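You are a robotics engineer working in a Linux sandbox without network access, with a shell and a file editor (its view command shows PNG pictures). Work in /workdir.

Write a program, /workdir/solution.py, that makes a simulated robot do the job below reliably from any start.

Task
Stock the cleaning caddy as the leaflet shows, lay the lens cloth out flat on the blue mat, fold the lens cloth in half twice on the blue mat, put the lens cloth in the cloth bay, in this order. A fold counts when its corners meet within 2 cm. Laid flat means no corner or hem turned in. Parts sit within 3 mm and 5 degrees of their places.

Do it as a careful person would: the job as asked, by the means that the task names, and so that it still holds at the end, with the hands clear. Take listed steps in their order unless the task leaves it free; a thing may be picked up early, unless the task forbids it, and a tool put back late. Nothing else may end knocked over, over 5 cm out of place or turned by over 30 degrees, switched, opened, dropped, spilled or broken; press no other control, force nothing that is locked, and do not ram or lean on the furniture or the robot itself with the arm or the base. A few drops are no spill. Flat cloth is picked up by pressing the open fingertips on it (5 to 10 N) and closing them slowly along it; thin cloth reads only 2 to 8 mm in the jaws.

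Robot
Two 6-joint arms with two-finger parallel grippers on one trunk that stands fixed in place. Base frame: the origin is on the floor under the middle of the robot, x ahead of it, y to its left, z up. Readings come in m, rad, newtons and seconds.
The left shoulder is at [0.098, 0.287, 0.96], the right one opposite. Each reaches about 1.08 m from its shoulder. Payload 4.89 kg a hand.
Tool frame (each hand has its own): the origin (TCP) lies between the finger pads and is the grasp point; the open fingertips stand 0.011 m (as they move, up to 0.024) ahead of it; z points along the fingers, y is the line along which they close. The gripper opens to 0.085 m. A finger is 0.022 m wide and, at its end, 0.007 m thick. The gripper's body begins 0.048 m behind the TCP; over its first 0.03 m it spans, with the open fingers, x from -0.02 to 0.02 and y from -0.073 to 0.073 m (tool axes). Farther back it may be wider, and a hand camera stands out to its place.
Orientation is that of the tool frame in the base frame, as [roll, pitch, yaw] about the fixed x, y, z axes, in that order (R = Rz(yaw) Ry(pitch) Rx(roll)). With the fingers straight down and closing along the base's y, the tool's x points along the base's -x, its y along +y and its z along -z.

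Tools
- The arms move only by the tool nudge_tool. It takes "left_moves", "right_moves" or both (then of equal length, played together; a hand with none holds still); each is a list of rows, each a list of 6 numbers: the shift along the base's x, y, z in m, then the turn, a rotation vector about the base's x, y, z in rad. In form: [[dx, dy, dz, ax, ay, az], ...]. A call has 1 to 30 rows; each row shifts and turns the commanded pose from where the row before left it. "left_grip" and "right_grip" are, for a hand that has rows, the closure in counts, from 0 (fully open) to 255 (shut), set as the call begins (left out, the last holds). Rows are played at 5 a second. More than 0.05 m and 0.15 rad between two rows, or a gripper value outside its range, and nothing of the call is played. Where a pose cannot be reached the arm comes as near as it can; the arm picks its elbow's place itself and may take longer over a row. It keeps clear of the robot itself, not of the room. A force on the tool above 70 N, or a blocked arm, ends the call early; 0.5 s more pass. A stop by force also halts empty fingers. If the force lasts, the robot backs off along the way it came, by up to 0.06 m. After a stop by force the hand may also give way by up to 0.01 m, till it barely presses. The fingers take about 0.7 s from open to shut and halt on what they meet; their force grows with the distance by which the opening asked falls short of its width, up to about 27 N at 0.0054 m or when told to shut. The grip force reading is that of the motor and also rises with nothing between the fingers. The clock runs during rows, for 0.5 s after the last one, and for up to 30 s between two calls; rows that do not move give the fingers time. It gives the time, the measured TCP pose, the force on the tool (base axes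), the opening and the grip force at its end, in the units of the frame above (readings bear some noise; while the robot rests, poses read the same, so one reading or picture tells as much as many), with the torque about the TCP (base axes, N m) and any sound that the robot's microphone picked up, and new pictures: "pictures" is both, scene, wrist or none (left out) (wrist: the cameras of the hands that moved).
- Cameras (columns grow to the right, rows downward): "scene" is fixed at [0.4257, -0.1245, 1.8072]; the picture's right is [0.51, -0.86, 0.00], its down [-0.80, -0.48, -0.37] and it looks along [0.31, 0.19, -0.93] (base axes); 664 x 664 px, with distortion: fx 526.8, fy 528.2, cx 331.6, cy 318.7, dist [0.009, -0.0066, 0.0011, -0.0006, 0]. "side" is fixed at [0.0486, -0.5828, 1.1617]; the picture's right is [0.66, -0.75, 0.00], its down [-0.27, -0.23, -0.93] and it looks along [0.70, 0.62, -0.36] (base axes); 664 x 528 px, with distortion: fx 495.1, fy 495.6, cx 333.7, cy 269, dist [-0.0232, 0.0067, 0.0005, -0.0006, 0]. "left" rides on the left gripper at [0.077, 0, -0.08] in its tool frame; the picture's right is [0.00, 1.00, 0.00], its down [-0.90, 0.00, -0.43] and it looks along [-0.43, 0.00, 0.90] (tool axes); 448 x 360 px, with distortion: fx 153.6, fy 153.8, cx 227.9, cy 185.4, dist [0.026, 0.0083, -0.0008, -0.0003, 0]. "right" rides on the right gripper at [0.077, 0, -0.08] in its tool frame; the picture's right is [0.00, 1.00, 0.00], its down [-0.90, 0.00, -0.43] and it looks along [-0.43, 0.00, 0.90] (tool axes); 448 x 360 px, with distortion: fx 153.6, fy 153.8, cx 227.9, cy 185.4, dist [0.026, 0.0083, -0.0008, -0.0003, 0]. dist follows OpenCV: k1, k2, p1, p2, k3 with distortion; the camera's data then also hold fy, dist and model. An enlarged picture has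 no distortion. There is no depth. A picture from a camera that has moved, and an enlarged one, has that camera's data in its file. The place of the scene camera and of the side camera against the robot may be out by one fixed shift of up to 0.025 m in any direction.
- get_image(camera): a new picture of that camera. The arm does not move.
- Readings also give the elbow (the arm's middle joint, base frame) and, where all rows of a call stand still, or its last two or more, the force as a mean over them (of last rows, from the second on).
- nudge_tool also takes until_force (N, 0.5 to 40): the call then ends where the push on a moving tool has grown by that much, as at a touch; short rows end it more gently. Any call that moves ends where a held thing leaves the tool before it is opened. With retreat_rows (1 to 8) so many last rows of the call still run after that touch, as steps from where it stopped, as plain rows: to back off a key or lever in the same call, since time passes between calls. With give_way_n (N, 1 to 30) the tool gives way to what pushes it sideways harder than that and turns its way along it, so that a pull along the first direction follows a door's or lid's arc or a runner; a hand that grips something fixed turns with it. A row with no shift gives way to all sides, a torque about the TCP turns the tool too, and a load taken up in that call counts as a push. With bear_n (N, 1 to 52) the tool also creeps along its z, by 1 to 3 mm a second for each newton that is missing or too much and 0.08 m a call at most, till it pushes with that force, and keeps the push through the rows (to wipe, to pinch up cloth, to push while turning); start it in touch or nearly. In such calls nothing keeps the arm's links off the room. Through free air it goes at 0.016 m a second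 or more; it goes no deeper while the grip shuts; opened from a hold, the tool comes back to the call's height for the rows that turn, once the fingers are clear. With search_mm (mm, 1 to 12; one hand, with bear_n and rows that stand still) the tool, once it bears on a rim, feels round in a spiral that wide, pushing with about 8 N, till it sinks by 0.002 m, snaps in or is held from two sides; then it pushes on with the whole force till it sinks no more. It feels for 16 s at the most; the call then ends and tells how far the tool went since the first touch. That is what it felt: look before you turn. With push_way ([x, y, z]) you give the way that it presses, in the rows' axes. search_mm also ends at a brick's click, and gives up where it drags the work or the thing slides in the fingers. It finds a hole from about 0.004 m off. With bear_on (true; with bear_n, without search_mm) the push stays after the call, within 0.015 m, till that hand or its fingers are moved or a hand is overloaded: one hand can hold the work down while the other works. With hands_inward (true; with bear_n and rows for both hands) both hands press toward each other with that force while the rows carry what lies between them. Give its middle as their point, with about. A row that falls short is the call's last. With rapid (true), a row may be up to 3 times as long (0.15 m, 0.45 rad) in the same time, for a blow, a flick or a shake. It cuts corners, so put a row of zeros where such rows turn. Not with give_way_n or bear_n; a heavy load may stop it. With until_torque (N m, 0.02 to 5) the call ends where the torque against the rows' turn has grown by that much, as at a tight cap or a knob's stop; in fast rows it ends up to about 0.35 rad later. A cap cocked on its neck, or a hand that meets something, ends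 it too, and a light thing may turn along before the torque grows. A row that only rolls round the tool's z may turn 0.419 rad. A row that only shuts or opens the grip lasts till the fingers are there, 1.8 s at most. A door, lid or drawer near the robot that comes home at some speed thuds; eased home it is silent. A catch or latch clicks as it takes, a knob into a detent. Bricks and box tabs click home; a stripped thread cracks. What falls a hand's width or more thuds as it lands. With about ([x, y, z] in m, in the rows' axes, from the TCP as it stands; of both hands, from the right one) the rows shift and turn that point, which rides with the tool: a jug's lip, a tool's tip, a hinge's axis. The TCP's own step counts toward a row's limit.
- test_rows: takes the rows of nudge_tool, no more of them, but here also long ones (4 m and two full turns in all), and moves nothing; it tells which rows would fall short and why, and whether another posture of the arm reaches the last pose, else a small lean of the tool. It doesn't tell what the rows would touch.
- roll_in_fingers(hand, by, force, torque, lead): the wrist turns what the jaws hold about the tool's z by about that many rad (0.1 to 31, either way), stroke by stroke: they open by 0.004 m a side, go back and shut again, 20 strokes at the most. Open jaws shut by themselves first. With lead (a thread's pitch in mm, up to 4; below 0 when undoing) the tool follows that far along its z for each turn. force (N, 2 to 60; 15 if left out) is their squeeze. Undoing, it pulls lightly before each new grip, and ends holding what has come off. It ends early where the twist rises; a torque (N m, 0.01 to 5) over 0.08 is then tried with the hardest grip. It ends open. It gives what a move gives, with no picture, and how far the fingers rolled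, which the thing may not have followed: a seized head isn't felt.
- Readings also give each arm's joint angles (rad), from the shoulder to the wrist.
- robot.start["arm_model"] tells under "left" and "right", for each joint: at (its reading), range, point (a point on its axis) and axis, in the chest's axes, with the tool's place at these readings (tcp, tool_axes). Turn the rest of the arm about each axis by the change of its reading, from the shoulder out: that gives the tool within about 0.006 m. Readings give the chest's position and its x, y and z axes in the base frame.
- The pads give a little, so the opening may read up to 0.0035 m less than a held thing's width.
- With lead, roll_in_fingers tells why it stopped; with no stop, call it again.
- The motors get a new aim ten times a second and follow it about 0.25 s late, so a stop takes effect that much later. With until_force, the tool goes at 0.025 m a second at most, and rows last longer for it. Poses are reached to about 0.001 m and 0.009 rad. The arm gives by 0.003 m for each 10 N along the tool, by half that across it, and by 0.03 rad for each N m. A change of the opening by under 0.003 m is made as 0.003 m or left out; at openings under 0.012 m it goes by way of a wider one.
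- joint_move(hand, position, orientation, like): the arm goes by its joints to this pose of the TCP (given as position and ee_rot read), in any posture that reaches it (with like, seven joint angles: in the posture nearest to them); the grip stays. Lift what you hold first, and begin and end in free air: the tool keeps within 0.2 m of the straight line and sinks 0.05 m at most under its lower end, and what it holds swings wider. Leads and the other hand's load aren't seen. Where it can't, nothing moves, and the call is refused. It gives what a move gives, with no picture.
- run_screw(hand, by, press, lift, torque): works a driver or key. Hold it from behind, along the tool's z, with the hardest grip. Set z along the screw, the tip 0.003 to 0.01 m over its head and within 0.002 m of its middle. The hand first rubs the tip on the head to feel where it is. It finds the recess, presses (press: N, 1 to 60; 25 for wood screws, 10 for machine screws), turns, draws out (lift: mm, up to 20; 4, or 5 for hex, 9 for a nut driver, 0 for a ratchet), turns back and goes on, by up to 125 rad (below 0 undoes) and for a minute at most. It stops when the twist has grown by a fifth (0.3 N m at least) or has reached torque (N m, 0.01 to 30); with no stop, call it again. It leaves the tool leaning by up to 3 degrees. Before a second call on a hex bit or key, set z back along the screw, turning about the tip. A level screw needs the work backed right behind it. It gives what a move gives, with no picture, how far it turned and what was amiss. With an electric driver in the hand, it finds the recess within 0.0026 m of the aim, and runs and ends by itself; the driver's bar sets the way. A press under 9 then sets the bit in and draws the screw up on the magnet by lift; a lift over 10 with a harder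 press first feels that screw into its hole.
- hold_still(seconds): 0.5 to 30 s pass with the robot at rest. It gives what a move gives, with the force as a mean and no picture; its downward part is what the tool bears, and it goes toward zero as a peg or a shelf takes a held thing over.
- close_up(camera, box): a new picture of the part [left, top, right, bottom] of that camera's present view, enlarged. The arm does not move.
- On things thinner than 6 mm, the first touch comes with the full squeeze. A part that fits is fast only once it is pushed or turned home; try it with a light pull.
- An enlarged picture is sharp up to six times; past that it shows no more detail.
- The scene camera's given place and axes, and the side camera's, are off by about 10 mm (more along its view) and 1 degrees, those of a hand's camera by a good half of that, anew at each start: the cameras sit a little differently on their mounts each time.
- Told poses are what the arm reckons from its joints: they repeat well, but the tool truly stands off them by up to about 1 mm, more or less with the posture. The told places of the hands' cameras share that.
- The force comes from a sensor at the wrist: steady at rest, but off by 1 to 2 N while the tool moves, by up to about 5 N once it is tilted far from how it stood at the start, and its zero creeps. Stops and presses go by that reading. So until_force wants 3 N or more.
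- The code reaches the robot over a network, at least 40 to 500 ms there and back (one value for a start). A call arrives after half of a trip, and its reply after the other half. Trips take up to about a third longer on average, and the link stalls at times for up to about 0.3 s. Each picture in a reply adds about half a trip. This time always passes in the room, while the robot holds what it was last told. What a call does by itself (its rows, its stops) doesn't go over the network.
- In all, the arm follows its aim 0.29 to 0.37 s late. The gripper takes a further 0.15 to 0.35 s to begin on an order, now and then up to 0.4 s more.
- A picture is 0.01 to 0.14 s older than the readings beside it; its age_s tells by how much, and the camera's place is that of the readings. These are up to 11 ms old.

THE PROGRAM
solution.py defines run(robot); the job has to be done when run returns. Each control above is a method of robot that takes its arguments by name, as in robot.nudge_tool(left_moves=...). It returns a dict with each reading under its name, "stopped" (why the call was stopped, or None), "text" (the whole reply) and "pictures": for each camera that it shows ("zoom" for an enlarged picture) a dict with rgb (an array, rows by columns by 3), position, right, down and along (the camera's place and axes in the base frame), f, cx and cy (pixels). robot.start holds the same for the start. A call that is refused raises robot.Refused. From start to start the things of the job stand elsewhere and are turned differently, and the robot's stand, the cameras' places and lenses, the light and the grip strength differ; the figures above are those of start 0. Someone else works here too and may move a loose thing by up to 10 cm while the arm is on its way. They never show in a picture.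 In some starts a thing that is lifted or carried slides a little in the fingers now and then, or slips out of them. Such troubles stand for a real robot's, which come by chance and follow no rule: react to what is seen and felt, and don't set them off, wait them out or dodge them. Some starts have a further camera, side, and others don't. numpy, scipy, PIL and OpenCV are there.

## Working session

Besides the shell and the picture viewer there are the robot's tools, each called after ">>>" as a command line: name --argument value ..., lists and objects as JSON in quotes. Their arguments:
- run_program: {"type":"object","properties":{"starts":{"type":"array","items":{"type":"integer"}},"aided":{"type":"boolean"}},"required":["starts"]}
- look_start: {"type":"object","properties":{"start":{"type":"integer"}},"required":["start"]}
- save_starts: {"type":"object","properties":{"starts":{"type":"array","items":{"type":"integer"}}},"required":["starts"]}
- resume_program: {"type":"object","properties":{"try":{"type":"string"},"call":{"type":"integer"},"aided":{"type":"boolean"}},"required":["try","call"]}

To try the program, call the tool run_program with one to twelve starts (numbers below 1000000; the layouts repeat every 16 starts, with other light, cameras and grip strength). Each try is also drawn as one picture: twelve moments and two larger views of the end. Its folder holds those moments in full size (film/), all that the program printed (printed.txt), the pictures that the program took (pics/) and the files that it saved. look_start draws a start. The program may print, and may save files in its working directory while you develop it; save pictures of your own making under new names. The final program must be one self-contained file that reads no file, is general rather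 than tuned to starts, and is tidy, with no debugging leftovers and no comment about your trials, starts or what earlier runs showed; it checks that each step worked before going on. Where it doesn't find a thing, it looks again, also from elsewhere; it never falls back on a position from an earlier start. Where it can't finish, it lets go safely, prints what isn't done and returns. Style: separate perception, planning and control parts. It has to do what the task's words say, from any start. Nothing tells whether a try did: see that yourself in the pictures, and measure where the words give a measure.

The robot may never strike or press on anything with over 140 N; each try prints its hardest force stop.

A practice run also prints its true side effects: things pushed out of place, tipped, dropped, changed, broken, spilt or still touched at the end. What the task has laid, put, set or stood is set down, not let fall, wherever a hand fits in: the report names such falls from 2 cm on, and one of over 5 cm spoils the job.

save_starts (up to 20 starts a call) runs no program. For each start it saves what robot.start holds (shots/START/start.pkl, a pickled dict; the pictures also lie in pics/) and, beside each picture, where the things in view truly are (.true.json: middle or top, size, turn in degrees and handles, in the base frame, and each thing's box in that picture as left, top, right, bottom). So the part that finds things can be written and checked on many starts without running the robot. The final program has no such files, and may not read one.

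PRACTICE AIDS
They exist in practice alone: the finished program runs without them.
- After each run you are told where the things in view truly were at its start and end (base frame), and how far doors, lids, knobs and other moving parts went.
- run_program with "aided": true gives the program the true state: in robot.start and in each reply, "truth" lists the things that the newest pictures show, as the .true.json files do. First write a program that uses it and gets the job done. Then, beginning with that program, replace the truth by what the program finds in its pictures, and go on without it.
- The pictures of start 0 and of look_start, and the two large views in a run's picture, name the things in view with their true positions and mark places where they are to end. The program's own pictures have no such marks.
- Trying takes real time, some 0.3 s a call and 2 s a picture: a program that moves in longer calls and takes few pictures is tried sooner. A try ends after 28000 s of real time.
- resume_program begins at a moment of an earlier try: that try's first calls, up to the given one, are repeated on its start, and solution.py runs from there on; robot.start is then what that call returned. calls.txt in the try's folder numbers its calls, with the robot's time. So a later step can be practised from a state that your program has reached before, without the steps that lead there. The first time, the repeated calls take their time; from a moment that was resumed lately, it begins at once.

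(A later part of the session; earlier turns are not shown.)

```bash
cd /workdir && cat src/u_cloth.py
```

```text
# ---------------------------------------------------------------- the job: handling the cloth

def look_at_cloth(bench, layers=1):
    """The cloth as the scene camera shows it; if it does not, as a hand's camera does."""
    body, z = bench.body, bench.mat[3] + layers * CLOTH_THICKNESS
    for _ in range(2):
        rough = find_cloth(body.view("scene"), z)
        cloth = rough and find_cloth(body.view("scene", rough.middle, 0.27), z)
        if cloth:
            return cloth
    for hand in HANDS:
        cloth = None if holds(body, hand) else find_cloth(bench.look_down(hand, bench.point(-0.1, 0.3 * SIDE[hand])), z)
        if cloth and bench.on_bench(cloth.middle):
            return cloth
    raise Trouble("the lens cloth was not found")


def survey_cloth(bench, layers=1):
    bench.body.park()
    cloth = look_at_cloth(bench, layers); shot(bench,cloth)
    return cloth


def sight_corners(bench, hand, point, radius):
    """The cloth's corners round a point, from two looks of a hand's camera."""
    body, views = bench.body, []
    point, height = at(point, bench.height + 0.01), 0.13 + 0.9 * radius
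    for side in (1, -1):
        aside = side * SIDE[hand] * 0.25 * height * heading(arm_bearing(hand, point) + np.pi / 2)
        body.move({hand: [lookout(hand, point - aside, height)]}, {hand: 0.04}, rest=1)
        views.append(body.view(hand, point, radius))
    corners=find_corners(views, point[2]); cors(corners,views); return corners


def holds(body, hand):
    return 0.0007 < body.opening(hand) < 0.015


def both_hold(body):
    return all(holds(body, hand) for hand in HANDS)


def come_over(body, poses, opening, height=0.025):
    """Bring the open hands to a height over their poses; gives the reason if they did not get there."""
    if any(stretch(hand, pose) > 0.98 or norm(pose.lean) > 1.15 for hand, pose in poses.items()):
        return "out of reach"
    return (body.travel({hand: tips_at(hand, pose.tip + UP * 0.09, pose.yaw, pose.lean) for hand, pose in poses.items()},
                        dict.fromkeys(poses, opening))
            or body.move({hand: [pose.raised(height)] for hand, pose in poses.items()}, rest=1))


def press(body, poses, opening, force, stages=()):
    """Press the fingertips on the cloth and, still pressing, take the jaws through some openings."""
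    body.move({hand: [pose.raised(0.004 - tip_setback(opening))] for hand, pose in poses.items()},
              dict.fromkeys(poses, opening), step=0.02, until_force=10)
    body.stay(poses, 5, bear_n=force, push_way=DOWN)
    for stage in stages:
        body.stay(poses, 2, dict.fromkeys(poses, stage), bear_n=force, push_way=DOWN)
        body.stay(poses, 2, bear_n=force, push_way=DOWN)


def pinch(body, poses, opening, force=7, stages=()):
    """Press the open fingertips on the cloth and close them along it."""
    press(body, poses, opening, force, stages)
    body.stay(poses, 2, dict.fromkeys(poses, 0.0), bear_n=force, push_way=DOWN)
    return lift_pinch(body, poses)


def lift_pinch(body, hands):
    """Raise the shut hands a little; unless each has cloth, they let go again."""
    body.shift(dict.fromkeys(hands, UP * 0.02), 2)
    plog(body,hands)
    if all(body.opening(hand) > 0.0012 for hand in hands):
        return True
    let_go(body, hands)
    return False


def pinch_both(body, cloth, poses, opening):
    """Pinch the cloth with both hands, if it still lies where it was seen."""
    return (workable(poses) and not come_over(body, poses, opening) and cloth.unmoved(body.view("left"), poses["left"].tip)
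            and pinch(body, poses, opening))


def pinch_tip(bench, hand, corner, depth, opening, winding=0.0):
    """Pinch a tip of the cloth with the jaws across it, that far inside it."""
    poses = {hand: corner_grip(hand, replace(corner, point=at(corner.point, bench.floor(corner.point) + CLOTH_THICKNESS)), depth, winding)}
    return not come_over(bench.body, poses, opening, 0.035) and pinch(bench.body, poses, opening, 9)


def take_corner(bench, hand, corner, deeper=0.0):
    """Close the jaws across a corner, a little lower and deeper each time, so that they catch the top layer alone."""
    body, winding = bench.body, corner_turn(hand, corner)
    depth, first, least = PAR['corner'][hand]
    pose = corner_grip(hand, corner, depth + deeper, winding)
    if come_over(body, {hand: pose}, 0.04):
        return False
    room = 2 * pose.tip[2] - on_fingertips(pose).tip[2] - bench.floor(corner.point)
    for drop in np.arange(first, min(first + 0.008, room), 0.0012):
        body.move({hand: [pose.shifted(heading(corner.inward) * 1.2 * (drop - first) - UP * drop)]}, {hand: 0.04}, step=0.015, rest=1)
        body.jaws({hand: 0.02})
        body.jaws({hand: 0.0})
        log('   squeeze',hand,'%.4f'%drop,body.tip(hand),body.opening(hand))
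        if body.opening(hand) > least:
            return lift_pinch(body, [hand])
        body.jaws({hand: 0.04})
    body.move({hand: [pose.raised(0.01)]}, {hand: 0.03})
    return pinch(body, {hand: corner_grip(hand, corner, 0.024, winding).raised(CLOTH_THICKNESS - room)}, 0.03)


def span_now(body):
    span = Span.between(*map(body.tip, HANDS))
    return replace(span, twists=np.array([body.pose(hand).yaw - span.angle for hand in HANDS]))


def follow(body, stops, step=0.03):
    """Take the cloth through some spans; tells whether both hands still have it."""
    poses = [span.poses() for span in spans_along(stops, step)]
    stopped = body.move({hand: [both[hand] for both in poses] for hand in HANDS}, step=1.2 * step)
    if stopped: log('follow',stopped[:60])
    return not stopped and both_hold(body)


def draw_taut(body, span, most):
    """Part the hands till the cloth pulls at them; gives the span a little short of that."""
    count = int(min(30, (most - span.width) / 0.003))
    if count > 0:
        body.shift({hand: span.outward(hand) * 0.0015 * count for hand in HANDS}, count, until_force=4)
    log('taut %.3f'%span_now(body).width,[body.opening(h) for h in HANDS]); cl('hang')
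    return replace(span, width=span_now(body).width - 0.005)


def hang(body, span, middle, angle):
    """Lift the pinched cloth till it hangs free and bring it over a place; gives the span there, or None."""
    now = span_now(body)
    span = replace(span, middle=now.middle, angle=now.angle, width=now.width + 0.003)
    lifted = replace(span, tilt=0.0).at_height(middle[2])
    top = replace(lifted, middle=middle, angle=angle)
    if not follow(body, [span, lifted, top]):
        return None
    body.stay(HANDS, 3)
    return top


def lower(body, span, height):
    """Bring the fingertips to a height over the span."""
    body.move({hand: [on_fingertips(pose).raised(height)] for hand, pose in span.poses().items()}, step=0.01, rest=1)


def lay_down(body, top, end, direction, length, height, drag=0.0):
    """From where the cloth hangs, draw it over the mat to the span's end place."""
    way = [replace(end.shifted(shift), tilt=share * end.tilt) for shift, share in trail(direction, length, height, drag)]
    if not both_hold(body) or not follow(body, [top, *way[:-1]]):
        return False
    lower(body, end, height)
    return True


def drop_hem(body, opening, sweep=np.zeros(3)):
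    """Open both hands, moving on by `sweep` so that the inner fingers do not push the hem back, and rise straight."""
    body.shift(dict.fromkeys(HANDS, sweep), 3, dict.fromkeys(HANDS, opening))
    body.shift(dict.fromkeys(HANDS, UP * 0.04), 3)


def let_go(body, hands, away=np.zeros(3), opening=0.035):
    body.stay(hands, 2, dict.fromkeys(hands, opening))
    poses = {hand: body.pose(hand) for hand in hands}
    body.move({hand: [pose.shifted(away * 0.015 - pose.axes[:, 2] * 0.03), tips_at(hand, pose.tip + UP * 0.09, pose.yaw, pose.lean)]
               for hand, pose in poses.items()}, step=0.025)


def trail_out(bench, hand, turning=0.0):
    """Let the cloth hang from one hand, turn it about so far and draw it out over the mat to the left, still holding it."""
    body, end = bench.body, bench.point(-0.07, 0.25 + 0.05 * SIDE[hand])
    body.park([other for other in HANDS if other != hand])
    now = body.pose(hand)
    yaw = np.copysign(np.pi / 2, np.sin(now.yaw + turning))
    room = min(1.0, (caddy_gap(bench.caddy.pose, end[None]) - 0.14) / 0.43)
    way = [tips_at(hand, end + shift * [1, room, 1], yaw, leaning(SIDE[hand] * LEFT, 0.8 * share)) for shift, share in trail(LEFT, 0.41, 0.02)]
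    body.move({hand: [tips_at(hand, at(now.tip, way[0].tip[2]), now.yaw), way[0]]}, step=0.035, rest=4)
    body.move({hand: way[1:]}, step=0.03)


def put_cloth_down(bench):
    """Lay whatever still hangs from the hands on the mat, and let go."""
    body = bench.body
    if both_hold(body):
        span = span_now(body)
        low = replace(span, middle=bench.point(-0.05, 0.1, 0.025), angle=np.pi / 2)
        follow(body, [span, span.shifted(UP * 0.05), replace(low, middle=at(low.middle, span.middle[2] + 0.05)), low])
    held = [hand for hand in HANDS if holds(body, hand)]
    if len(held) == 1:
        trail_out(bench, *held)
    if held:
        let_go(body, held)


# ---------------------------------------------------------------- the job: laying the cloth flat

def take_first_corner(bench, point, radius, rank):
    """The left hand takes the corner round a point that ranks highest; gives it, or None."""
    rough = max(sight_corners(bench, "left", point, radius), key=rank, default=None)
    close = rough and [corner for corner in sight_corners(bench, "left", rough.point, 0.05) if norm(corner.point - rough.point) < 0.015]
    if not close:
        return None
    corner = replace(rough, point=at(close[0].point, (close[0].point[2] + rough.point[2]) / 2), inward=close[0].inward)
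    return corner if take_corner(bench, "left", corner) else None


def turn_back(body, corner):
    """Draw the flap that the left hand holds back over its fold, which bares the next corner."""
    now = body.pose("left")
    start, way = at(now.tip, corner.point[2]), corner.unfolded
    body.move({"left": [tips_at("left", start + way * share + UP * height, now.yaw, leaning(way, lean))
                        for share, height, lean in ((0.4, 0.06, 0.35), (0.8, 0.04, 0.7), (1.15, 0.012, 0.9))]}, step=0.02)


def take_next_corner(bench, cloth, deeper):
    """The right hand takes the corner that the flap in the left hand has bared; gives it, or None."""
    held = bench.body.tip("left")

    def best(corners):
        corners = [corner for corner in corners if abs(norm(corner.point - held) - 0.22) < 0.035 and corner.notch >= 0.45]
        return max(corners, key=lambda corner: min(corner.notch, 1) - corner.angle - 10 * abs(norm(corner.point - held) - 0.22), default=None)

    cors([cloth.corner(index) for index in cloth.tips],None)
    rough = best(map(cloth.corner, cloth.tips))
    corner = rough and (best(sight_corners(bench, "right", rough.point, 0.07)) or best(sight_corners(bench, "right", rough.point, 0.1)))
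    return corner if corner and take_corner(bench, "right", corner, deeper) else None


def lay_by_corners(bench, turns, way=1):
    """Lift the cloth by the two corners in the hands, turning each so far, and draw it out over the mat: ahead (1) or back (-1)."""
    body, span = bench.body, span_now(bench.body)
    yaws = np.array([body.pose(hand).yaw for hand in HANDS]) + turns
    top = Span(bench.point(-0.03 - 0.09 * way, 0, CLOTH + 0.033), np.pi / 2, min(span.width + 0.03, 0.25), yaws - np.pi / 2)
    if follow(body, [span, replace(span.shifted(UP * 0.08), width=min(span.width, top.width)), top]):
        top = draw_taut(body, top, 0.292)
        end = replace(top, middle=bench.point(0.144 * way - 0.016, 0, CLOTH_THICKNESS))
        if lay_down(body, top, end, way * AHEAD, 0.29, PAR['ha']):
            let_go(body, HANDS, way * AHEAD)


def open_by_flap(bench, cloth):
    """Open a heap that has a corner turned over on its top: by that corner and the one that it hides."""
    body = bench.body
    first = take_first_corner(bench, cloth.middle, 0.19, lambda corner: min(corner.notch, 1) + 50 * corner.point[2])
    if first and first.turned and norm(first.unfolded) < 0.2:
        turn_back(body, first)
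        for deeper in (0.0, 0.005):
            second = holds(body, "left") and take_next_corner(bench, look_at_cloth(bench), deeper)
            if second and both_hold(body):
                return lay_by_corners(bench, [corner_turn("left", first), corner_turn("right", second)])
            body.park(["right"])


def take_diagonal(bench, cloth):
    """Take two opposite corners of any heap. What hangs lowest from a hand is a corner; from a corner, the opposite one."""
    body = bench.body
    tip = cloth.far_tip(bench.point(0.25, -0.35))
    for least in (0.36, 0.36, 0.355, 0.3):
        if not pinch_tip(bench, "left", tip, 0.028, 0.045):
            return False
        trail_out(bench, "left", -np.pi / 2 - tip.inward)
        cloth = look_at_cloth(bench); shot(bench,cloth)
        tip = cloth.far_tip(body.tip("left"))
        log('tail',tip.point,norm(tip.point - body.tip("left")))
        if not holds(body, "left"):
            return False
        if norm(tip.point - body.tip("left")) > least:
            return pinch_tip(bench, "right", tip, 0.034, 0.05)
        let_go(body, ["left"], LEFT)
    return False


def open_by_diagonal(bench, cloth):
    """Open any heap: lay it as a triangle, keep one end of the long side and take the upper layer's tip."""
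    body = bench.body
    if not take_diagonal(bench, cloth):
        return
    span = span_now(body)
    end = replace(span, middle=bench.point(-0.16, 0.03, CLOTH_THICKNESS), angle=np.pi / 2, width=min(span.width + 0.01, 0.37))
    top = end.shifted(UP * 0.25 + AHEAD * 0.21)
    if not follow(body, [span, span.shifted(UP * 0.1), top]) or not lay_down(body, top, end, -AHEAD, 0.2, 0.008):
        return
    let_go(body, ["right"], -LEFT)
    for deeper in (0.0, 0.015, 0.03):
        body.park(["right"])
        cloth = look_at_cloth(bench, 2); shot(bench,cloth)
        apex = replace(cloth.far_tip(end.middle - AHEAD), inward=np.pi)
        winding = corner_turn("right", apex)
        if holds(body, "left") and pinch_tip(bench, "right", apex, PAR['apex'][0] + deeper, PAR['apex'][1], winding):
            return lay_by_corners(bench, [-np.pi / 4, winding])


def lay_again(bench, cloth, last_way):
    """Lay a cloth anew that lies nearly flat; gives the way that the hands went."""
    plan = plan_relay(cloth, last_way)
    if pinch_both(bench.body, cloth, plan.poses, PAR['ro']):
        lay_by_corners(bench, plan.turns, plan.way)
    return plan.way


def smooth(bench, cloth, slant):
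    """Stroke the cloth toward two opposite corners: the far left and near right one (slant 1) or the other two (-1)."""
    body, o = bench.body, PAR['sm']
    corners = {hand: cloth.far_tip(cloth.middle - SIDE[hand] * (LEFT + slant * AHEAD)) for hand in HANDS}
    corners = {hand: replace(corner, inward=bearing(cloth.middle - corner.point)) for hand, corner in corners.items()}
    poses = {hand: corner_grip(hand, corner, o['depth']) for hand, corner in corners.items()}
    strokes = {hand: -heading(corner.inward) * o['stroke'] for hand, corner in corners.items()}
    poses = {hand: on_fingertips(tips_at(hand, at(pose.tip, corners[hand].point[2]) + strokes[hand], pose.yaw, level=True)).shifted(-strokes[hand])
             for hand, pose in poses.items()}
    if workable(poses) and not come_over(body, poses, o['open']) and cloth.unmoved(body.view("left"), corners["left"].point):
        press(body, poses, o['open'], o['force'], o['stages'])
        body.shift(strokes, int(o['stroke'] / 0.006) + 2, bear_n=o['pull'], push_way=DOWN)
        log('   smoothed',slant,[body.force(h).round(1) for h in HANDS],[round(float(norm(p.lean)),2) for p in poses.values()])
        body.shift(dict.fromkeys(HANDS, UP * 0.03), 3)


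def on_mat(bench, cloth):
    return abs(local(cloth.outline, bench.mat)[:, :2]).max() < MAT / 2 + 0.002


def lay_flat(bench, fresh):
    """Lay the cloth flat on the mat; `fresh` if it has not been handled yet."""
    way, slants = 1, []
    for _ in range(20):
        cloth = survey_cloth(bench)
        if cloth.spread > 0.65 and PAR.pop('again',0):
            way, slants = lay_again(bench, cloth, way), [1, -1]
        elif cloth.flat and on_mat(bench, cloth) and not (slants and PAR.get('force')):
            return cloth
        elif cloth.spread > 0.8 and on_mat(bench, cloth) and slants:
            smooth(bench, cloth, slants.pop())
        elif cloth.spread > 0.89 and on_mat(bench, cloth) and cloth.square:
            return cloth
        elif cloth.spread > 0.65:
            way, slants = lay_again(bench, cloth, way), [1, -1]
        else:
            way, slants = 1, [1, -1]
            (open_by_flap if fresh else open_by_diagonal)(bench, cloth)
        fresh = False
        put_cloth_down(bench)
    raise Trouble("the lens cloth does not lie flat")


# ---------------------------------------------------------------- the job: folding the cloth and putting it away

def sight_hem(bench, guess):
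    """The ends of the hem that trails behind the hands, each from its hand's camera, as a span; `guess` is one."""
    ends = []
    for hand in HANDS:
        cloth = find_cloth(bench.body.view(hand, guess.tip(hand), 0.09), guess.middle[2])
        end = cloth and cloth.corner_near(guess.tip(hand), -guess.ahead, guess.outward(hand))
        ends.append(end if cloth and norm(end - guess.tip(hand)) < 0.06 else guess.tip(hand))
        T=own(); j=norm(T-ends[-1]).argmin(); log('   seen',hand,'ABCD'[j],'landed',np.round((T[j]-guess.tip(hand))*1000),'err',np.round((ends[-1]-T[j])*1000))
    return Span.between(*ends)


def lay_lower_half(bench, top, start):
    """Draw the hanging cloth's lower half out from a place; gives the hands' span and the hem that trails, or None."""
    way = [replace(top, middle=start + top.ahead * ahead + UP * up) for ahead, up in PAR['way1']]
    if not follow(bench.body, [span_now(bench.body), *way], 0.025):
        return None
    bench.body.stay(HANDS, 1)
    return way[-1], sight_hem(bench, replace(top, middle=start - top.ahead * 0.022 - UP * CLOTH_THICKNESS, width=top.width + 0.024))


def fold_once(bench, cloth):
    """Hang the cloth by its near hem, lay its lower half on the mat and bring the hem back over it.

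    That way the pinched hem is not turned over. The strip ends with its crease to the left and its near end a
    little over the bench's edge. The weave makes the cloth trail to one side, and the corner on the other side
    of the pinched hem stand out farther.
    """
    body, span = bench.body, Span.between(*cloth.ends(-AHEAD)).inset(0.012, 0.0115)
    place = bench.point(bench.edge + PAR['x1'], np.clip(-bench.mat[1], -0.1, 0.1) - 0.055, 2 * CLOTH_THICKNESS)
    start = place + AHEAD * 0.0065
    poses = {hand: on_fingertips(pose) for hand, pose in span.poses(level=True).items()}
    top = pinch_both(body, cloth, poses, 0.045) and hang(body, span, start - LEFT * 0.08 + UP * 0.296, np.pi + bench.mat[2])
    for _ in range(3):
        laid = top and lay_lower_half(bench, top, start)
        if not laid:
            return
        span, hem = laid
        drift, miss = (hem.middle - start) @ AHEAD, (hem.middle - place) @ AHEAD
        log('   seen drift %.4f miss %.4f'%(drift,miss))
        if abs(miss) < 0.0055:
            break
        start = start - AHEAD * miss
    end = hem.inset(0.012, PAR['reach1'][::1 if drift < 0 else -1]).at_height(start[2])
    end = replace(end, twists=top.twists, width=top.width + np.clip(end.width - top.width, -0.005, 0.004))
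    if follow(body, [span, *arch(span, end, ((0.4, 0.085), (0.86, 0.02+PAR['h1'])))], 0.025):
        lower(body, end, PAR['h1'])
        drop_hem(body, PAR['rel1'], -end.ahead * PAR['sweep1'])


def take_overhang(bench, cloth, span):
    """Take both layers by their faces where they stand over the bench's edge, with a finger from below."""
    body, opening = bench.body, 0.04
    finger = opening / 2 * (span.ahead * np.cos(span.tilt) - UP * np.sin(span.tilt))
    level = span.shifted(finger + span.ahead * PAR['dx2'])
    under = level.shifted(-UP * 0.018)
    before = under.shifted(-span.ahead * 0.045).poses()
    if come_over(body, before, opening, 0.04) or not cloth.unmoved(body.view("left"), span.tip("left") + span.ahead * 0.07):
        return None
    if body.move({hand: [before[hand], under.poses()[hand], level.poses()[hand]] for hand in HANDS}, step=0.015, rest=1):
        return None
    log('   under',[body.force(h) for h in HANDS]); wpic(body,'right','f2o')
    body.jaws(dict.fromkeys(HANDS, opening / 2))
    body.jaws(dict.fromkeys(HANDS, 0.0))
    return level.shifted(UP * 0.02) if lift_pinch(body, HANDS) else None


def overhangs(bench, cloth):
    return bench.edge - local(cloth.ends(-AHEAD), bench.mat)[:, 0]


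def fold_again(bench, cloth):
    """Take the strip's near end, draw the strip to where its far end is in easy reach, and lay the near end over on it."""
    body, overhang, aside = bench.body, overhangs(bench, cloth), np.array(PAR['aside2'])
    log('   overhang',overhang)
    ends = [bench.point(bench.edge, y, PAR['z2']) for y in local(cloth.ends(-AHEAD), bench.mat)[:, 1]]
    span = take_overhang(bench, cloth, replace(Span.between(*ends).inset(aside, 0.0), tilt=-PAR['th2']))
    drawn = span and span.shifted(-AHEAD * np.clip(span.middle[0] - PAR['pull2'], 0.03, 0.09))
    if not span or not follow(body, [span, drawn], 0.015):
        return
    body.stay(HANDS, 1)
    far = look_at_cloth(bench, 2).ends(AHEAD)[::-1]
    T=own(); o=np.argsort(T[:,0]); log('   overhang far err',np.round((far[1]-T[o[2:]])*1000).tolist(),far[0]-far[1]); gaps('pull')
    end = Span.between(*far).at_height(bench.mat[3] + 4 * CLOTH_THICKNESS).inset(aside, -overhang - PAR['reach2'])
    width = span.width + np.clip(end.width - span.width, -0.004, 0.003)
    end = replace(end.shifted(end.outward("right") * (end.width - width) / 2), width=width, tilt=PAR['t2'])
    top=PAR['top2']
    if follow(body, [drawn, *arch(drawn, end, ((0.12, 0.06), (0.3, 0.85*top), (0.5, top), (0.7, 0.85*top), (0.93, 0.02+PAR['h2'])))], 0.025):
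        lower(body, end, PAR['h2']); plog(body,HANDS)
        drop_hem(body, PAR['rel2'], end.ahead * PAR['sweep2'])


def fold_twice(bench, fresh):
    """Lay the cloth flat and fold it; tells whether that worked. A fold that did not get going is tried again."""
    cloth = lay_flat(bench, fresh)
    for _ in range(5):
        if cloth.spread > 0.89 and cloth.square:
            fold_once(bench, cloth)
        elif cloth.folded(1) and overhangs(bench, cloth).min() > 0.003:
            fold_again(bench, cloth)
        else:
            break
        put_cloth_down(bench)
        cloth = survey_cloth(bench, 2)
    return bool(cloth.folded(2) and on_mat(bench, cloth))


def gather_corner(bench, hand, cloth, guess, ahead):
    """Sweep all layers of a far corner of the folded cloth together between the wide open jaws; gives the grip, or None."""
    body, inward = bench.body, -unit(ahead + SIDE[hand] * np.cross(UP, ahead))
    if come_over(body, {hand: sweep_grip(hand, cloth, guess, inward)}, STROKE, 0.05):
        return None
    cloth = find_cloth(body.view(hand, guess + inward * 0.02, 0.09), guess[2] + 2 * CLOTH_THICKNESS)
    corner = cloth and at(cloth.corner_near(guess, ahead, SIDE[hand] * np.cross(UP, ahead)), guess[2])
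    if not cloth or norm(corner - guess) > 0.045:
        return None
    pose = sweep_grip(hand, cloth, corner, inward)
    log('   corner',hand,np.round((corner-guess)*1000),*(np.round((own()-pose.tip)*1000).astype(int) if hand=='right' else []))
    body.move({hand: [pose.raised(0.04)]})
    return pose if pinch(body, {hand: pose}, STROKE, 10, PAR['kstage']) else None


def take_loose_corners(bench, cloth, guess, ahead):
    """The right hand takes all four corners of the folded cloth; if it sees one left lying, it takes them anew."""
    body = bench.body
    for last in (False, False, True):
        pose = gather_corner(bench, "right", cloth, guess, ahead)
        if not pose:
            return False
        inward = heading(pose.yaw)
        body.move({"right": [pose.shifted(inward * 0.03 + UP * 0.035)]}, step=0.015, rest=2)
        place = np.vstack([circle(*pose.tip[:2], radius, pose.tip[2] + 0.001, 12) for radius in (0.003, 0.007, 0.011)])
        v=body.view("right", pose.tip, 0.05); NS[0]+=1; save('w%dk1'%NS[0],v)
        log('   corner left behind %.2f'%cloth_share(v,place),*np.round((own()-body.tip('right'))*1000).astype(int))
        if cloth_share(v, place) < 0.12 or last:
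            body.move({"right": [tips_at("right", pose.tip + inward * 0.005 + UP * 0.015, pose.yaw, leaning(-LEFT, 0.45))]}, step=0.015)
            return holds(body, "right")
        body.move({"right": [pose.raised(0.004)]}, step=0.015, rest=1)
        let_go(body, ["right"], opening=0.05)


def lift_folded(bench, cloth):
    """Take the folded cloth by its far corners, the loose ones first, and lift it till it hangs; gives the span, or None."""
    body = bench.body
    right, left = (at(end, bench.mat[3]) for end in cloth.ends(AHEAD))
    ahead = Span.between(left, right).ahead
    if not take_loose_corners(bench, cloth, right, ahead):
        return None
    if not any(gather_corner(bench, "left", cloth, left, ahead) for _ in range(2)) or not both_hold(body):
        let_go(body, HANDS)
        return None
    span = replace(span_now(body), splay=np.array([0.0, 0.45]))
    top = replace(span, middle=at(span.middle - ahead * 0.11, bench.mat[3] + 0.2), tilt=-PAR['kt'], splay=np.array(PAR['kspl']))
    if not follow(body, [span, span.toward(top, 0.3), top], 0.025):
        return None
    plog(body,HANDS); gaps('hang'); log('   centre',np.array(TRUTH['lens cloth']['centre'])-top.middle,'width',top.width)
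    return top


def lay_in_bay(bench, top):
    """Lower the hanging cloth's crease into the bay at its end wall and lay the cloth toward the wells."""
    body, caddy = bench.body, bench.caddy
    end = replace(top, middle=caddy.point(0, BAY_MIDDLE + PAR['end3'], CADDY_HEIGHT - BAY_FLOOR - CLOTH_THICKNESS),
                  angle=wrap(caddy.pose[2] + np.pi), tilt=-PAR['t3'])
    way = [replace(end.shifted(UP * up - end.ahead * back), tilt=end.tilt + share * (top.tilt - end.tilt))
           for back, up, share in ((0.11, 0.2, 1), (0.11, 0.15, 1), (0.13, 0.125, 1), (0.105, 0.095, 0.9), (0.035, 0.035, 0.3), (0.003, 0.015, 0))]
    if follow(body, [top, *way], 0.025):
        h,w=PAR['let']; poses={hand: on_fingertips(pose).raised(PAR['h3']) for hand, pose in end.poses().items()}
        poses['right']=poses['right'].shifted((UP-0.2*end.ahead-0.2*end.outward('right'))*(h-PAR['h3']))
        body.move({hand:[pose] for hand,pose in poses.items()},step=0.01,rest=1); plog(body,HANDS); gaps('held')
        log('   bay',[body.force(h) for h in HANDS],np.array(TRUTH['lens cloth']['centre'])-end.middle)
        body.stay(HANDS,4,{'left':PAR['rel3'],'right':w}); body.shift(dict.fromkeys(HANDS, UP * 0.04), 3); wpic(body,'right','rel',0.09); gaps('rel')


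def in_bay(caddy, cloth):
    beyond = abs(local(cloth.outline, caddy.pose)[:, :2] - [0, BAY_MIDDLE]) - np.array(BAY) / 2
    log('beyond',beyond.max(0))
    return beyond.max() < 0.008


def put_away(bench):
    """Draw the caddy beside the folded cloth, where both hands reach its bay, and lay the cloth in; tells whether it is in."""
    body = bench.body
    for _ in range(4):
        cloth = survey_cloth(bench, 2)
        bench.look_for_caddy()
        if not cloth.folded(2) or in_bay(bench.caddy, cloth):
            return in_bay(bench.caddy, cloth)
        goal = beside_cloth(bench.mat, cloth)
        if not bench.caddy_at(goal, 0.018):
            move_caddy(body, bench, goal, 0.018)
            cloth = survey_cloth(bench, 2)
        top = lift_folded(bench, cloth)
        if top:
            lay_in_bay(bench, top)
        put_cloth_down(bench)
    return in_bay(bench.caddy, survey_cloth(bench, 2))
```

```bash
cd /workdir && cat src/o_cloth.py src/w_run.py src/h_cloth.py
```

```text
# ---------------------------------------------------------------- planning: hands on the cloth

@dataclass
class Span:
    """The line between the two hands' fingertips, and how the hands stand to it."""
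    middle: np.ndarray
    angle: float        # of the way from the right hand to the left
    width: float
    twists: np.ndarray = field(default_factory=lambda: np.array([-np.pi, 0.0]))     # the hands' yaws, less the angle
    tilt: float = 0.0   # of both hands, toward `ahead`
    splay: np.ndarray = field(default_factory=lambda: np.zeros(2))      # the least that each hand leans outward

    @classmethod
    def between(cls, left, right):
        return cls((left + right) / 2, np.pi / 2 + wrap(bearing(left - right) - np.pi / 2), norm(left - right))

    @property
    def ahead(self):
        return heading(self.angle - np.pi / 2)

    def outward(self, hand):
        return SIDE[hand] * heading(self.angle)

    def tip(self, hand):
        return self.middle + self.outward(hand) * self.width / 2

    def shifted(self, shift):
        return replace(self, middle=self.middle + shift)

    def at_height(self, z):
        return replace(self, middle=at(self.middle, z))

    def inset(self, aside, ahead):
        """The span with its tips moved toward each other and ahead; each is one length, or the left's and the right's."""
        tips = [self.tip(hand) - self.outward(hand) * a + self.ahead * b
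                for hand, a, b in zip(HANDS, np.broadcast_to(aside, 2), np.broadcast_to(ahead, 2))]
        return replace(Span.between(*tips), twists=self.twists, tilt=self.tilt, splay=self.splay)

    def toward(self, other, share):
        return Span(*(a + share * (b - a) for a, b in zip(vars(self).values(), vars(other).values())))

    def poses(self, level=False):
        """Both hands' poses, leant apart as far as keeps the arms clear; with `level`, each with its fingertips at one height."""
        def pose(hand, yaw, spread):
            away = heading(yaw) * (heading(yaw) @ self.outward(hand)) if level else self.outward(hand)
            return unwound(hand, tips_at(hand, self.tip(hand), yaw, leaning(away, spread) + leaning(self.ahead, self.tilt), level))

        for spread in np.arange(0, 0.61, 0.04):
            poses = {hand: pose(hand, self.angle + twist, max(spread, splay)) for hand, twist, splay in zip(HANDS, self.twists, self.splay)}
            if arms_apart(poses) > 0.005:
                break
        return poses


def unwound(hand, pose):
    return replace(pose, yaw=pose.yaw - 1.01 * overwound(hand, pose))


def spans_along(stops, step=0.03):
    """Spans at small steps from each stop to the next."""
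    return [a.toward(b, share) for a, b in zip(stops, stops[1:])
            for share in np.linspace(0, 1, int(max(norm(b.middle - a.middle) / step, abs(b.angle - a.angle) / 0.12)) + 2)[1:]]


def on_fingertips(pose):
    """The pose raised so far that the fingertips' lower edge, not their middle, is at its place."""
    return pose.raised(abs(pose.axes[2, :2]) @ [FINGER / 2, 0.007])


def workable(poses):
    return all(in_reach(hand, pose) and norm(pose.lean) < 1.1 for hand, pose in poses.items()) and arms_apart(poses) > -0.005


def lookout(hand, point, height):
    """The pose that has the hand's camera about that high over a point, on the far side of the fingers."""
    yaw = arm_bearing(hand, point) - SIDE[hand] * 2.6
    return unwound(hand, tips_at(hand, point + UP * (height - 0.1) + heading(yaw) * 0.077, yaw))


def corner_turn(hand, corner):
    """How far a hand has to turn a corner so that the cloth trails flat behind hands that go away from the robot."""
    short = wrap(bearing([-1, -SIDE[hand]]) - corner.inward)
    if not corner.turned:
        return short
    flap = wrap(corner.inward + corner.side * np.pi / 4 + np.pi)
    return -2 * flap + wrap(short + 2 * flap)


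def corner_grip(hand, corner, depth, winding=0.0):
    """The pose in which the jaws close across a corner, up to a depth, with room in the wrist's range to turn it after.

    The jaws stand askew to the corner only where the arm's reach demands it.
    """
    def cost(pose):
        return (20 * abs(overwound(hand, pose)) + 9 * abs(overwound(hand, replace(pose, yaw=pose.yaw + winding)))
                + abs(pose.yaw + SIDE[hand] * 1.2))

    inward = heading(corner.inward)
    for skew in (0, 0.25, -0.25, 0.5, -0.5, 0.8, -0.8, 1.2, -1.2):
        pose = min((tips_at(hand, corner.point, corner.inward + skew + halves * np.pi, level=True) for halves in range(-2, 3)), key=cost)
        if norm(pose.lean) < 0.95:
            break
    for _ in range(3):
        edge = pose.axes[:, 0] * np.sign(pose.axes[:, 0] @ inward) * FINGER / 2
        pose = tips_at(hand, corner.point + inward * depth - edge + UP * min(edge[2], 0), unwound(hand, pose).yaw, level=True)
    return pose


def trail(direction, length, height, drag=0.0):
    """The way that lays down what hangs by that length: shifts from its end, each with the share of the hand's last tilt."""
    return [(UP * up - direction * back, share) for back, up, share in
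            ((length + 0.02 + drag, length + 0.03, 0), (length + 0.01 + 0.8 * drag, length, 0), (length, length - 0.03, 0),
             (0.045, 0.037, 1), (0.005, height + 0.01, 1), (0, height, 1))]


@dataclass
class Relay:
    """A way to take a cloth that lies nearly flat by two neighbouring corners and lay it anew, with the same face up."""
    poses: dict
    turns: list     # of the hands, till the cloth trails straight behind them
    way: int        # 1 if the hands then go away from the robot, else -1


def plan_relay(cloth, last_way):
    """The best hem within reach: long, with sharp corners, and not with those that were held when the cloth was laid last."""
    plans, corners = [], [cloth.tip(index) for index in cloth.corners]
    for first, step in product(range(4), (1, -1)):
        pair = corners[first], corners[(first + step) % 4]
        span, way = Span.between(*(corner.point for corner in pair)), -step
        if abs(span.angle - np.pi / 2) > 2.0:
            continue
        turns = [np.pi / 2 - span.angle + wrap(bearing(-way * span.ahead - span.outward(hand)) - corner.inward)
                 for hand, corner in zip(HANDS, pair)]
        poses = {hand: corner_grip(hand, corner, PAR['rd'], turning) for hand, corner, turning in zip(HANDS, pair, turns)}
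        flaws = sum(cloth.blunt(corner.point) + 0.6 * (last_way * (corner.point - cloth.middle)[0] > 0) + norm(pose.lean) ** 2
                    for corner, pose in zip(pair, poses.values()))
        log('   relay',first,step,'%.2f %.2f %.3f'%(span.angle,flaws,span.width),workable(poses),[round(norm(p.lean),2) for p in poses.values()])
        plans.append((flaws + 9 * (not workable(poses)) - 20 * span.width, Relay(poses, turns, way)))
    return min(plans, key=lambda plan: plan[0])[1]


def arch(start, end, shape):
    """Spans on the way from one to another, each given as its share of the way and its height over the end."""
    return [start.toward(end, share).at_height(end.middle[2] + height) for share, height in shape]


def sweep_grip(hand, cloth, corner, inward):
    """The pose in which the wide open jaws stand on the mat beside both edges of a corner, with the camera outside it."""
    across, near = np.cross(UP, inward), cloth.outline[norm(cloth.outline - corner) < 0.085] - corner
    depths = near @ inward
    for depth in depths.min() + np.arange(PAR['kd'][hand], 0.015, -0.001):
        aside = near[depths < depth] @ across
        if np.ptp(aside) < STROKE - 2 * PAR['km']:
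            break
    log('   corner depth %.3f aside %.3f %.3f'%(depth-depths.min(),aside.min(),aside.max()))
    tip = corner + inward * (depth - FINGER / 2) + across * (aside.min() + aside.max()) / 2
    return on_fingertips(tips_at(hand, tip, usable_yaw(hand, corner, bearing(inward)), level=True))


def beside_cloth(mat, cloth):
    """The caddy's pose to the right of the folded cloth, with its bay toward the robot."""
    return np.array([*placed([-0.045, local(cloth.outline, mat)[:, 1].min() - 0.155, 0], mat)[:2], mat[2] - np.pi / 2])


# ---------------------------------------------------------------- the job as a whole

def handle_cloth(bench):
    for attempt in range(4):
        clear_mat(bench.body, bench)
        if fold_twice(bench, fresh=not attempt) and put_away(bench):
            return
    raise Trouble("the lens cloth is not folded in its bay")


def give_up(body):
    """Lower whatever the hands hold till it rests, let go and draw back."""
    for hand in HANDS:
        if 0.0007 < body.opening(hand) and body.readings[hand + "_finger_force"] > 3:
            body.move({hand: [at_height(body.pose(hand), BENCH_HEIGHT + 0.035)]}, until_force=5)
            let_go(body, [hand], opening=body.opening(hand) + 0.025)


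def run(robot):
    body = Body(robot)
    bench = Bench(body)
    steps = ["stock the caddy", "lay the lens cloth flat, fold it twice and put it in the cloth bay"]
    try:
        bench.measure()
        stock_caddy(body, bench)
        steps.pop(0)
        handle_cloth(bench)
        print("The job is done.")
    except (Trouble, robot.Refused) as trouble:
        print(f"Not done: {'; '.join(steps)} ({trouble}).")
        give_up(body)
    body.park()
# ---------------------------------------------------------------- perception: the cloth

class Plan:
    """A view laid out on a level plane, a millimetre a cell; rows run along x and columns along y."""
    CELL = 0.001

    def __init__(self, view, middle, radius):
        steps = np.arange(-radius, radius, self.CELL)
        self.origin = middle - [radius, radius, 0]
        pixels = view.pixel(middle + np.stack(np.meshgrid(steps, steps, [0], indexing="ij"), axis=-1)[:, :, 0])
        self.rgb = view.sample(pixels) * view.shows(pixels)[..., None]

    def points(self, cells):
        return self.origin + self.CELL * np.column_stack([cells, np.zeros(len(cells))])


def yellow(rgb):
    red, green, blue = np.moveaxis(cv2.GaussianBlur(rgb, (0, 0), 1.0), -1, 0)
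    return ((np.minimum(red, green) - blue) / (red + green + blue + 20) > 0.15) & (green > 0.68 * red)


def evenly(outline, step):
    """A closed outline, smoothed, counter-clockwise and with its points one step apart."""
    outline = uniform_filter1d(outline, 3, axis=0, mode="wrap")
    if np.cross(outline, np.roll(outline, -1, axis=0))[:, 2].sum() < 0:
        outline = outline[::-1]
    closed = np.vstack([outline, outline[:1]])
    lengths = np.r_[0, np.cumsum(norm(np.diff(closed, axis=0)))]
    return np.column_stack([np.interp(np.arange(0, lengths[-1], step), lengths, c) for c in closed.T])


def side_axes(side):
    """The directions along a side of the cloth, counter-clockwise, and across it into the cloth."""
    along = unit(side[-len(side) // 6] - side[len(side) // 6])
    return along, np.cross(UP, along)


@dataclass
class Corner:
    """A sharp place of the cloth's outline."""
    point: np.ndarray
    inward: float       # the direction that halves it
    angle: float = np.pi / 2
    notch: float = 0.0  # how sharply the outline bends in beside it, as it does where one layer lies across another
    side: int = 1       # 1 if the notch follows it counter-clockwise round the cloth, else -1
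    unfolded: np.ndarray = None     # the shift that would take it back over the next edge, if that is the fold of its flap

    @property
    def turned(self):
        return self.notch > 0.6


class Cloth:
    """The cloth as it shows from above."""
    STEP = 0.002

    def __init__(self, plan, cells):
        self.outline = evenly(plan.points(cells), self.STEP)
        mask = cv2.fillPoly(np.zeros(plan.rgb.shape[:2], np.uint8), [cells[:, ::-1].astype(np.int32)], 1)
        self.middle = plan.points(np.argwhere(mask)).mean(axis=0)
        self.spread = mask.sum() * plan.CELL ** 2 / CLOTH ** 2

    def bends(self, length):
        """How far the outline turns at each point, over a length to either side; above 0 at a corner, below at a notch."""
        count = round(length / self.STEP)
        before, after = self.outline - np.roll(self.outline, count, axis=0), np.roll(self.outline, -count, axis=0) - self.outline
        return wrap(bearing(after.T) - bearing(before.T))

    def at(self, index):
        return np.take(self.outline, index, axis=0, mode="wrap")

    @cached_property
    def tips(self):
        """The outline's sharp places, as indices."""
        bends = self.bends(0.01)
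        return np.flatnonzero((bends > 0.8) & (bends == maximum_filter1d(bends, 11, mode="wrap")))

    def corner(self, index):
        bends = self.bends(0.008)
        runs = {side: 1 + ((side * (self.tips - index) - 1) % len(self.outline)).min() for side in (1, -1)}
        notches = {side: -np.take(bends, index + side * np.arange(min(runs[side], 13)), mode="wrap").min() for side in runs}
        side = max(notches, key=notches.get)
        point, end = self.at(index), index - side * min(runs[-side], 75)
        across = np.cross(UP, unit(self.at(end - side * 40) - self.at(end - side * 5)))
        before, after = (unit(self.at(index + k * 5) - self.at(index + k)) for k in (-1, 1))
        return Corner(point, bearing(before + after), np.arccos(before @ after), notches[side], side,
                      2 * across * ((self.at(end - side * 5) - point) @ across))

    def tip(self, index):
        """A point of the outline, taken as a corner."""
        return Corner(self.at(index), bearing(sum(unit(self.at(index + k) - self.at(index)) for k in (-15, 15))))

    def far_tip(self, point):
        return self.tip(norm(self.outline - point).argmax())

    @cached_property
    def corners(self):
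        """The four points of the outline that span the most, as indices in the outline's order."""
        hull = np.sort(cv2.convexHull(self.outline[:, :2].astype(np.float32), returnPoints=False)[:, 0])
        points = self.outline[hull]
        ways = points[None] - points[:, None]
        areas = np.cross(ways[:, :, None], ways[:, None])[..., 2]
        a, b = np.unravel_index(np.ptp(areas, axis=2).argmax(), ways.shape[:2])
        return np.sort(hull[[a, b, areas[a, b].argmin(), areas[a, b].argmax()]])

    @cached_property
    def sides(self):
        """The outline from each of the four corners to the next."""
        ends = [*self.corners, self.corners[0] + len(self.outline)]
        return [self.at(range(a, b + 1)) for a, b in zip(ends, ends[1:])]

    def side(self, direction):
        """The side that faces a direction."""
        return max(self.sides, key=lambda side: side.mean(axis=0) @ direction)

    def blunt(self, point):
        """Whether the outline lacks a sharp corner at a point, as it does where the corner is turned in."""
        return self.bends(0.016)[norm(self.outline - point) < 0.007].max() < 1.08

    @cached_property
    def size(self):
        """The short and the long side of the smallest rectangle round it."""
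        return np.sort(cv2.minAreaRect(self.outline[:, :2].astype(np.float32))[1])

    @property
    def square(self):
        """Whether all four corners show, each in its place."""
        return all(norm(side[0] - side[-1]) > 0.268 and not self.blunt(side[0]) for side in self.sides)

    @property
    def flat(self):
        return self.spread > 0.915 and self.square

    def folded(self, times):
        """Whether the outline is that of the cloth folded in half so many times."""
        excess = self.size - CLOTH / np.array([2, times])
        return -0.02 < excess.min() and excess.max() < PAR['tol'] and self.spread * CLOTH ** 2 > 0.8 * self.size.prod()

    def unmoved(self, view, point):
        """Whether another view shows the cloth's edge near a point at the same place."""
        inward = np.cross(UP, unit(np.roll(self.outline, -3, axis=0) - np.roll(self.outline, 3, axis=0)))
        near = norm(self.outline - point) < 0.06
        inner, outer = (cloth_share(view, (self.outline + offset * inward)[near]) for offset in (0.012, -0.015))
        log('   unmoved %.2f %.2f'%(inner,outer))
        return inner - outer > 0.25

    def edge(self, point, direction):
        """Where the way from a point along a direction last leaves the cloth."""
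        offsets = self.outline - point
        aside = abs(offsets @ np.cross(UP, direction))
        return point + direction * (offsets @ direction)[aside <= max(self.STEP, aside.min())].max()

    def corner_near(self, guess, way, outward):
        """Where the edges that face `way` and `outward` meet, at the corner nearest to a guess."""
        near = self.outline[np.argsort(norm(self.outline - guess))[:70]]
        tip = near[(near @ (way + outward)).argmax()]
        beside = self.edge(tip - way * 0.025 - outward * 0.03, outward)
        return self.edge(beside - outward * 0.02, way) + outward * 0.02

    def ends(self, direction):
        """The two corners of the side that faces a direction, counter-clockwise."""
        side = self.side(direction)
        along, inward = side_axes(side)
        return [self.corner_near(side[0], -inward, -along), self.corner_near(side[-1], -inward, along)]


def find_cloth(view, z):
    """The largest yellow patch that a view shows, taken to lie at a height, or None."""
    patches = blobs(yellow(view.rgb), 150)
    if not patches:
        return None
    points = view.on_plane(patches[0], z)
    plan = Plan(view, (points.min(axis=0) + points.max(axis=0)) / 2, min(0.3, np.ptp(points, axis=0).max() / 2 + 0.02))
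    patches = blobs(yellow(plan.rgb), 1500)
    return Cloth(plan, patches[0][:, ::-1]) if patches else None


def cloth_share(view, points):
    """The share of some points at which a view shows the cloth."""
    columns, rows = np.clip(view.pixel(points), 0, view.size - 1).astype(int).T
    return yellow(view.rgb)[rows, columns].mean()


def find_corners(views, z):
    """The corners of the cloth that show in both of two views, each at its own height."""
    seen = []
    for view in views:
        cloth = find_cloth(view, z)
        seen.append([cloth.corner(index) for index in cloth.tips if view.shows(view.pixel(cloth.at(index)), 10)] if cloth else [])
    corners = []
    for a, b in product(*seen):
        rays = np.column_stack([views[0].place - a.point, b.point - views[1].place])
        shares = np.linalg.lstsq(rays, b.point - a.point, rcond=None)[0]
        point = a.point + shares[0] * rays[:, 0]
        miss = norm(rays @ shares - b.point + a.point)
        if miss < 0.004 and abs(wrap(a.inward - b.inward)) < 0.5 and -0.02 < point[2] - z < 0.05:
            corners.append(replace(max(a, b, key=lambda corner: corner.notch), point=point,
                                   inward=a.inward + wrap(b.inward - a.inward) / 2, angle=(a.angle + b.angle) / 2))
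    return corners
```

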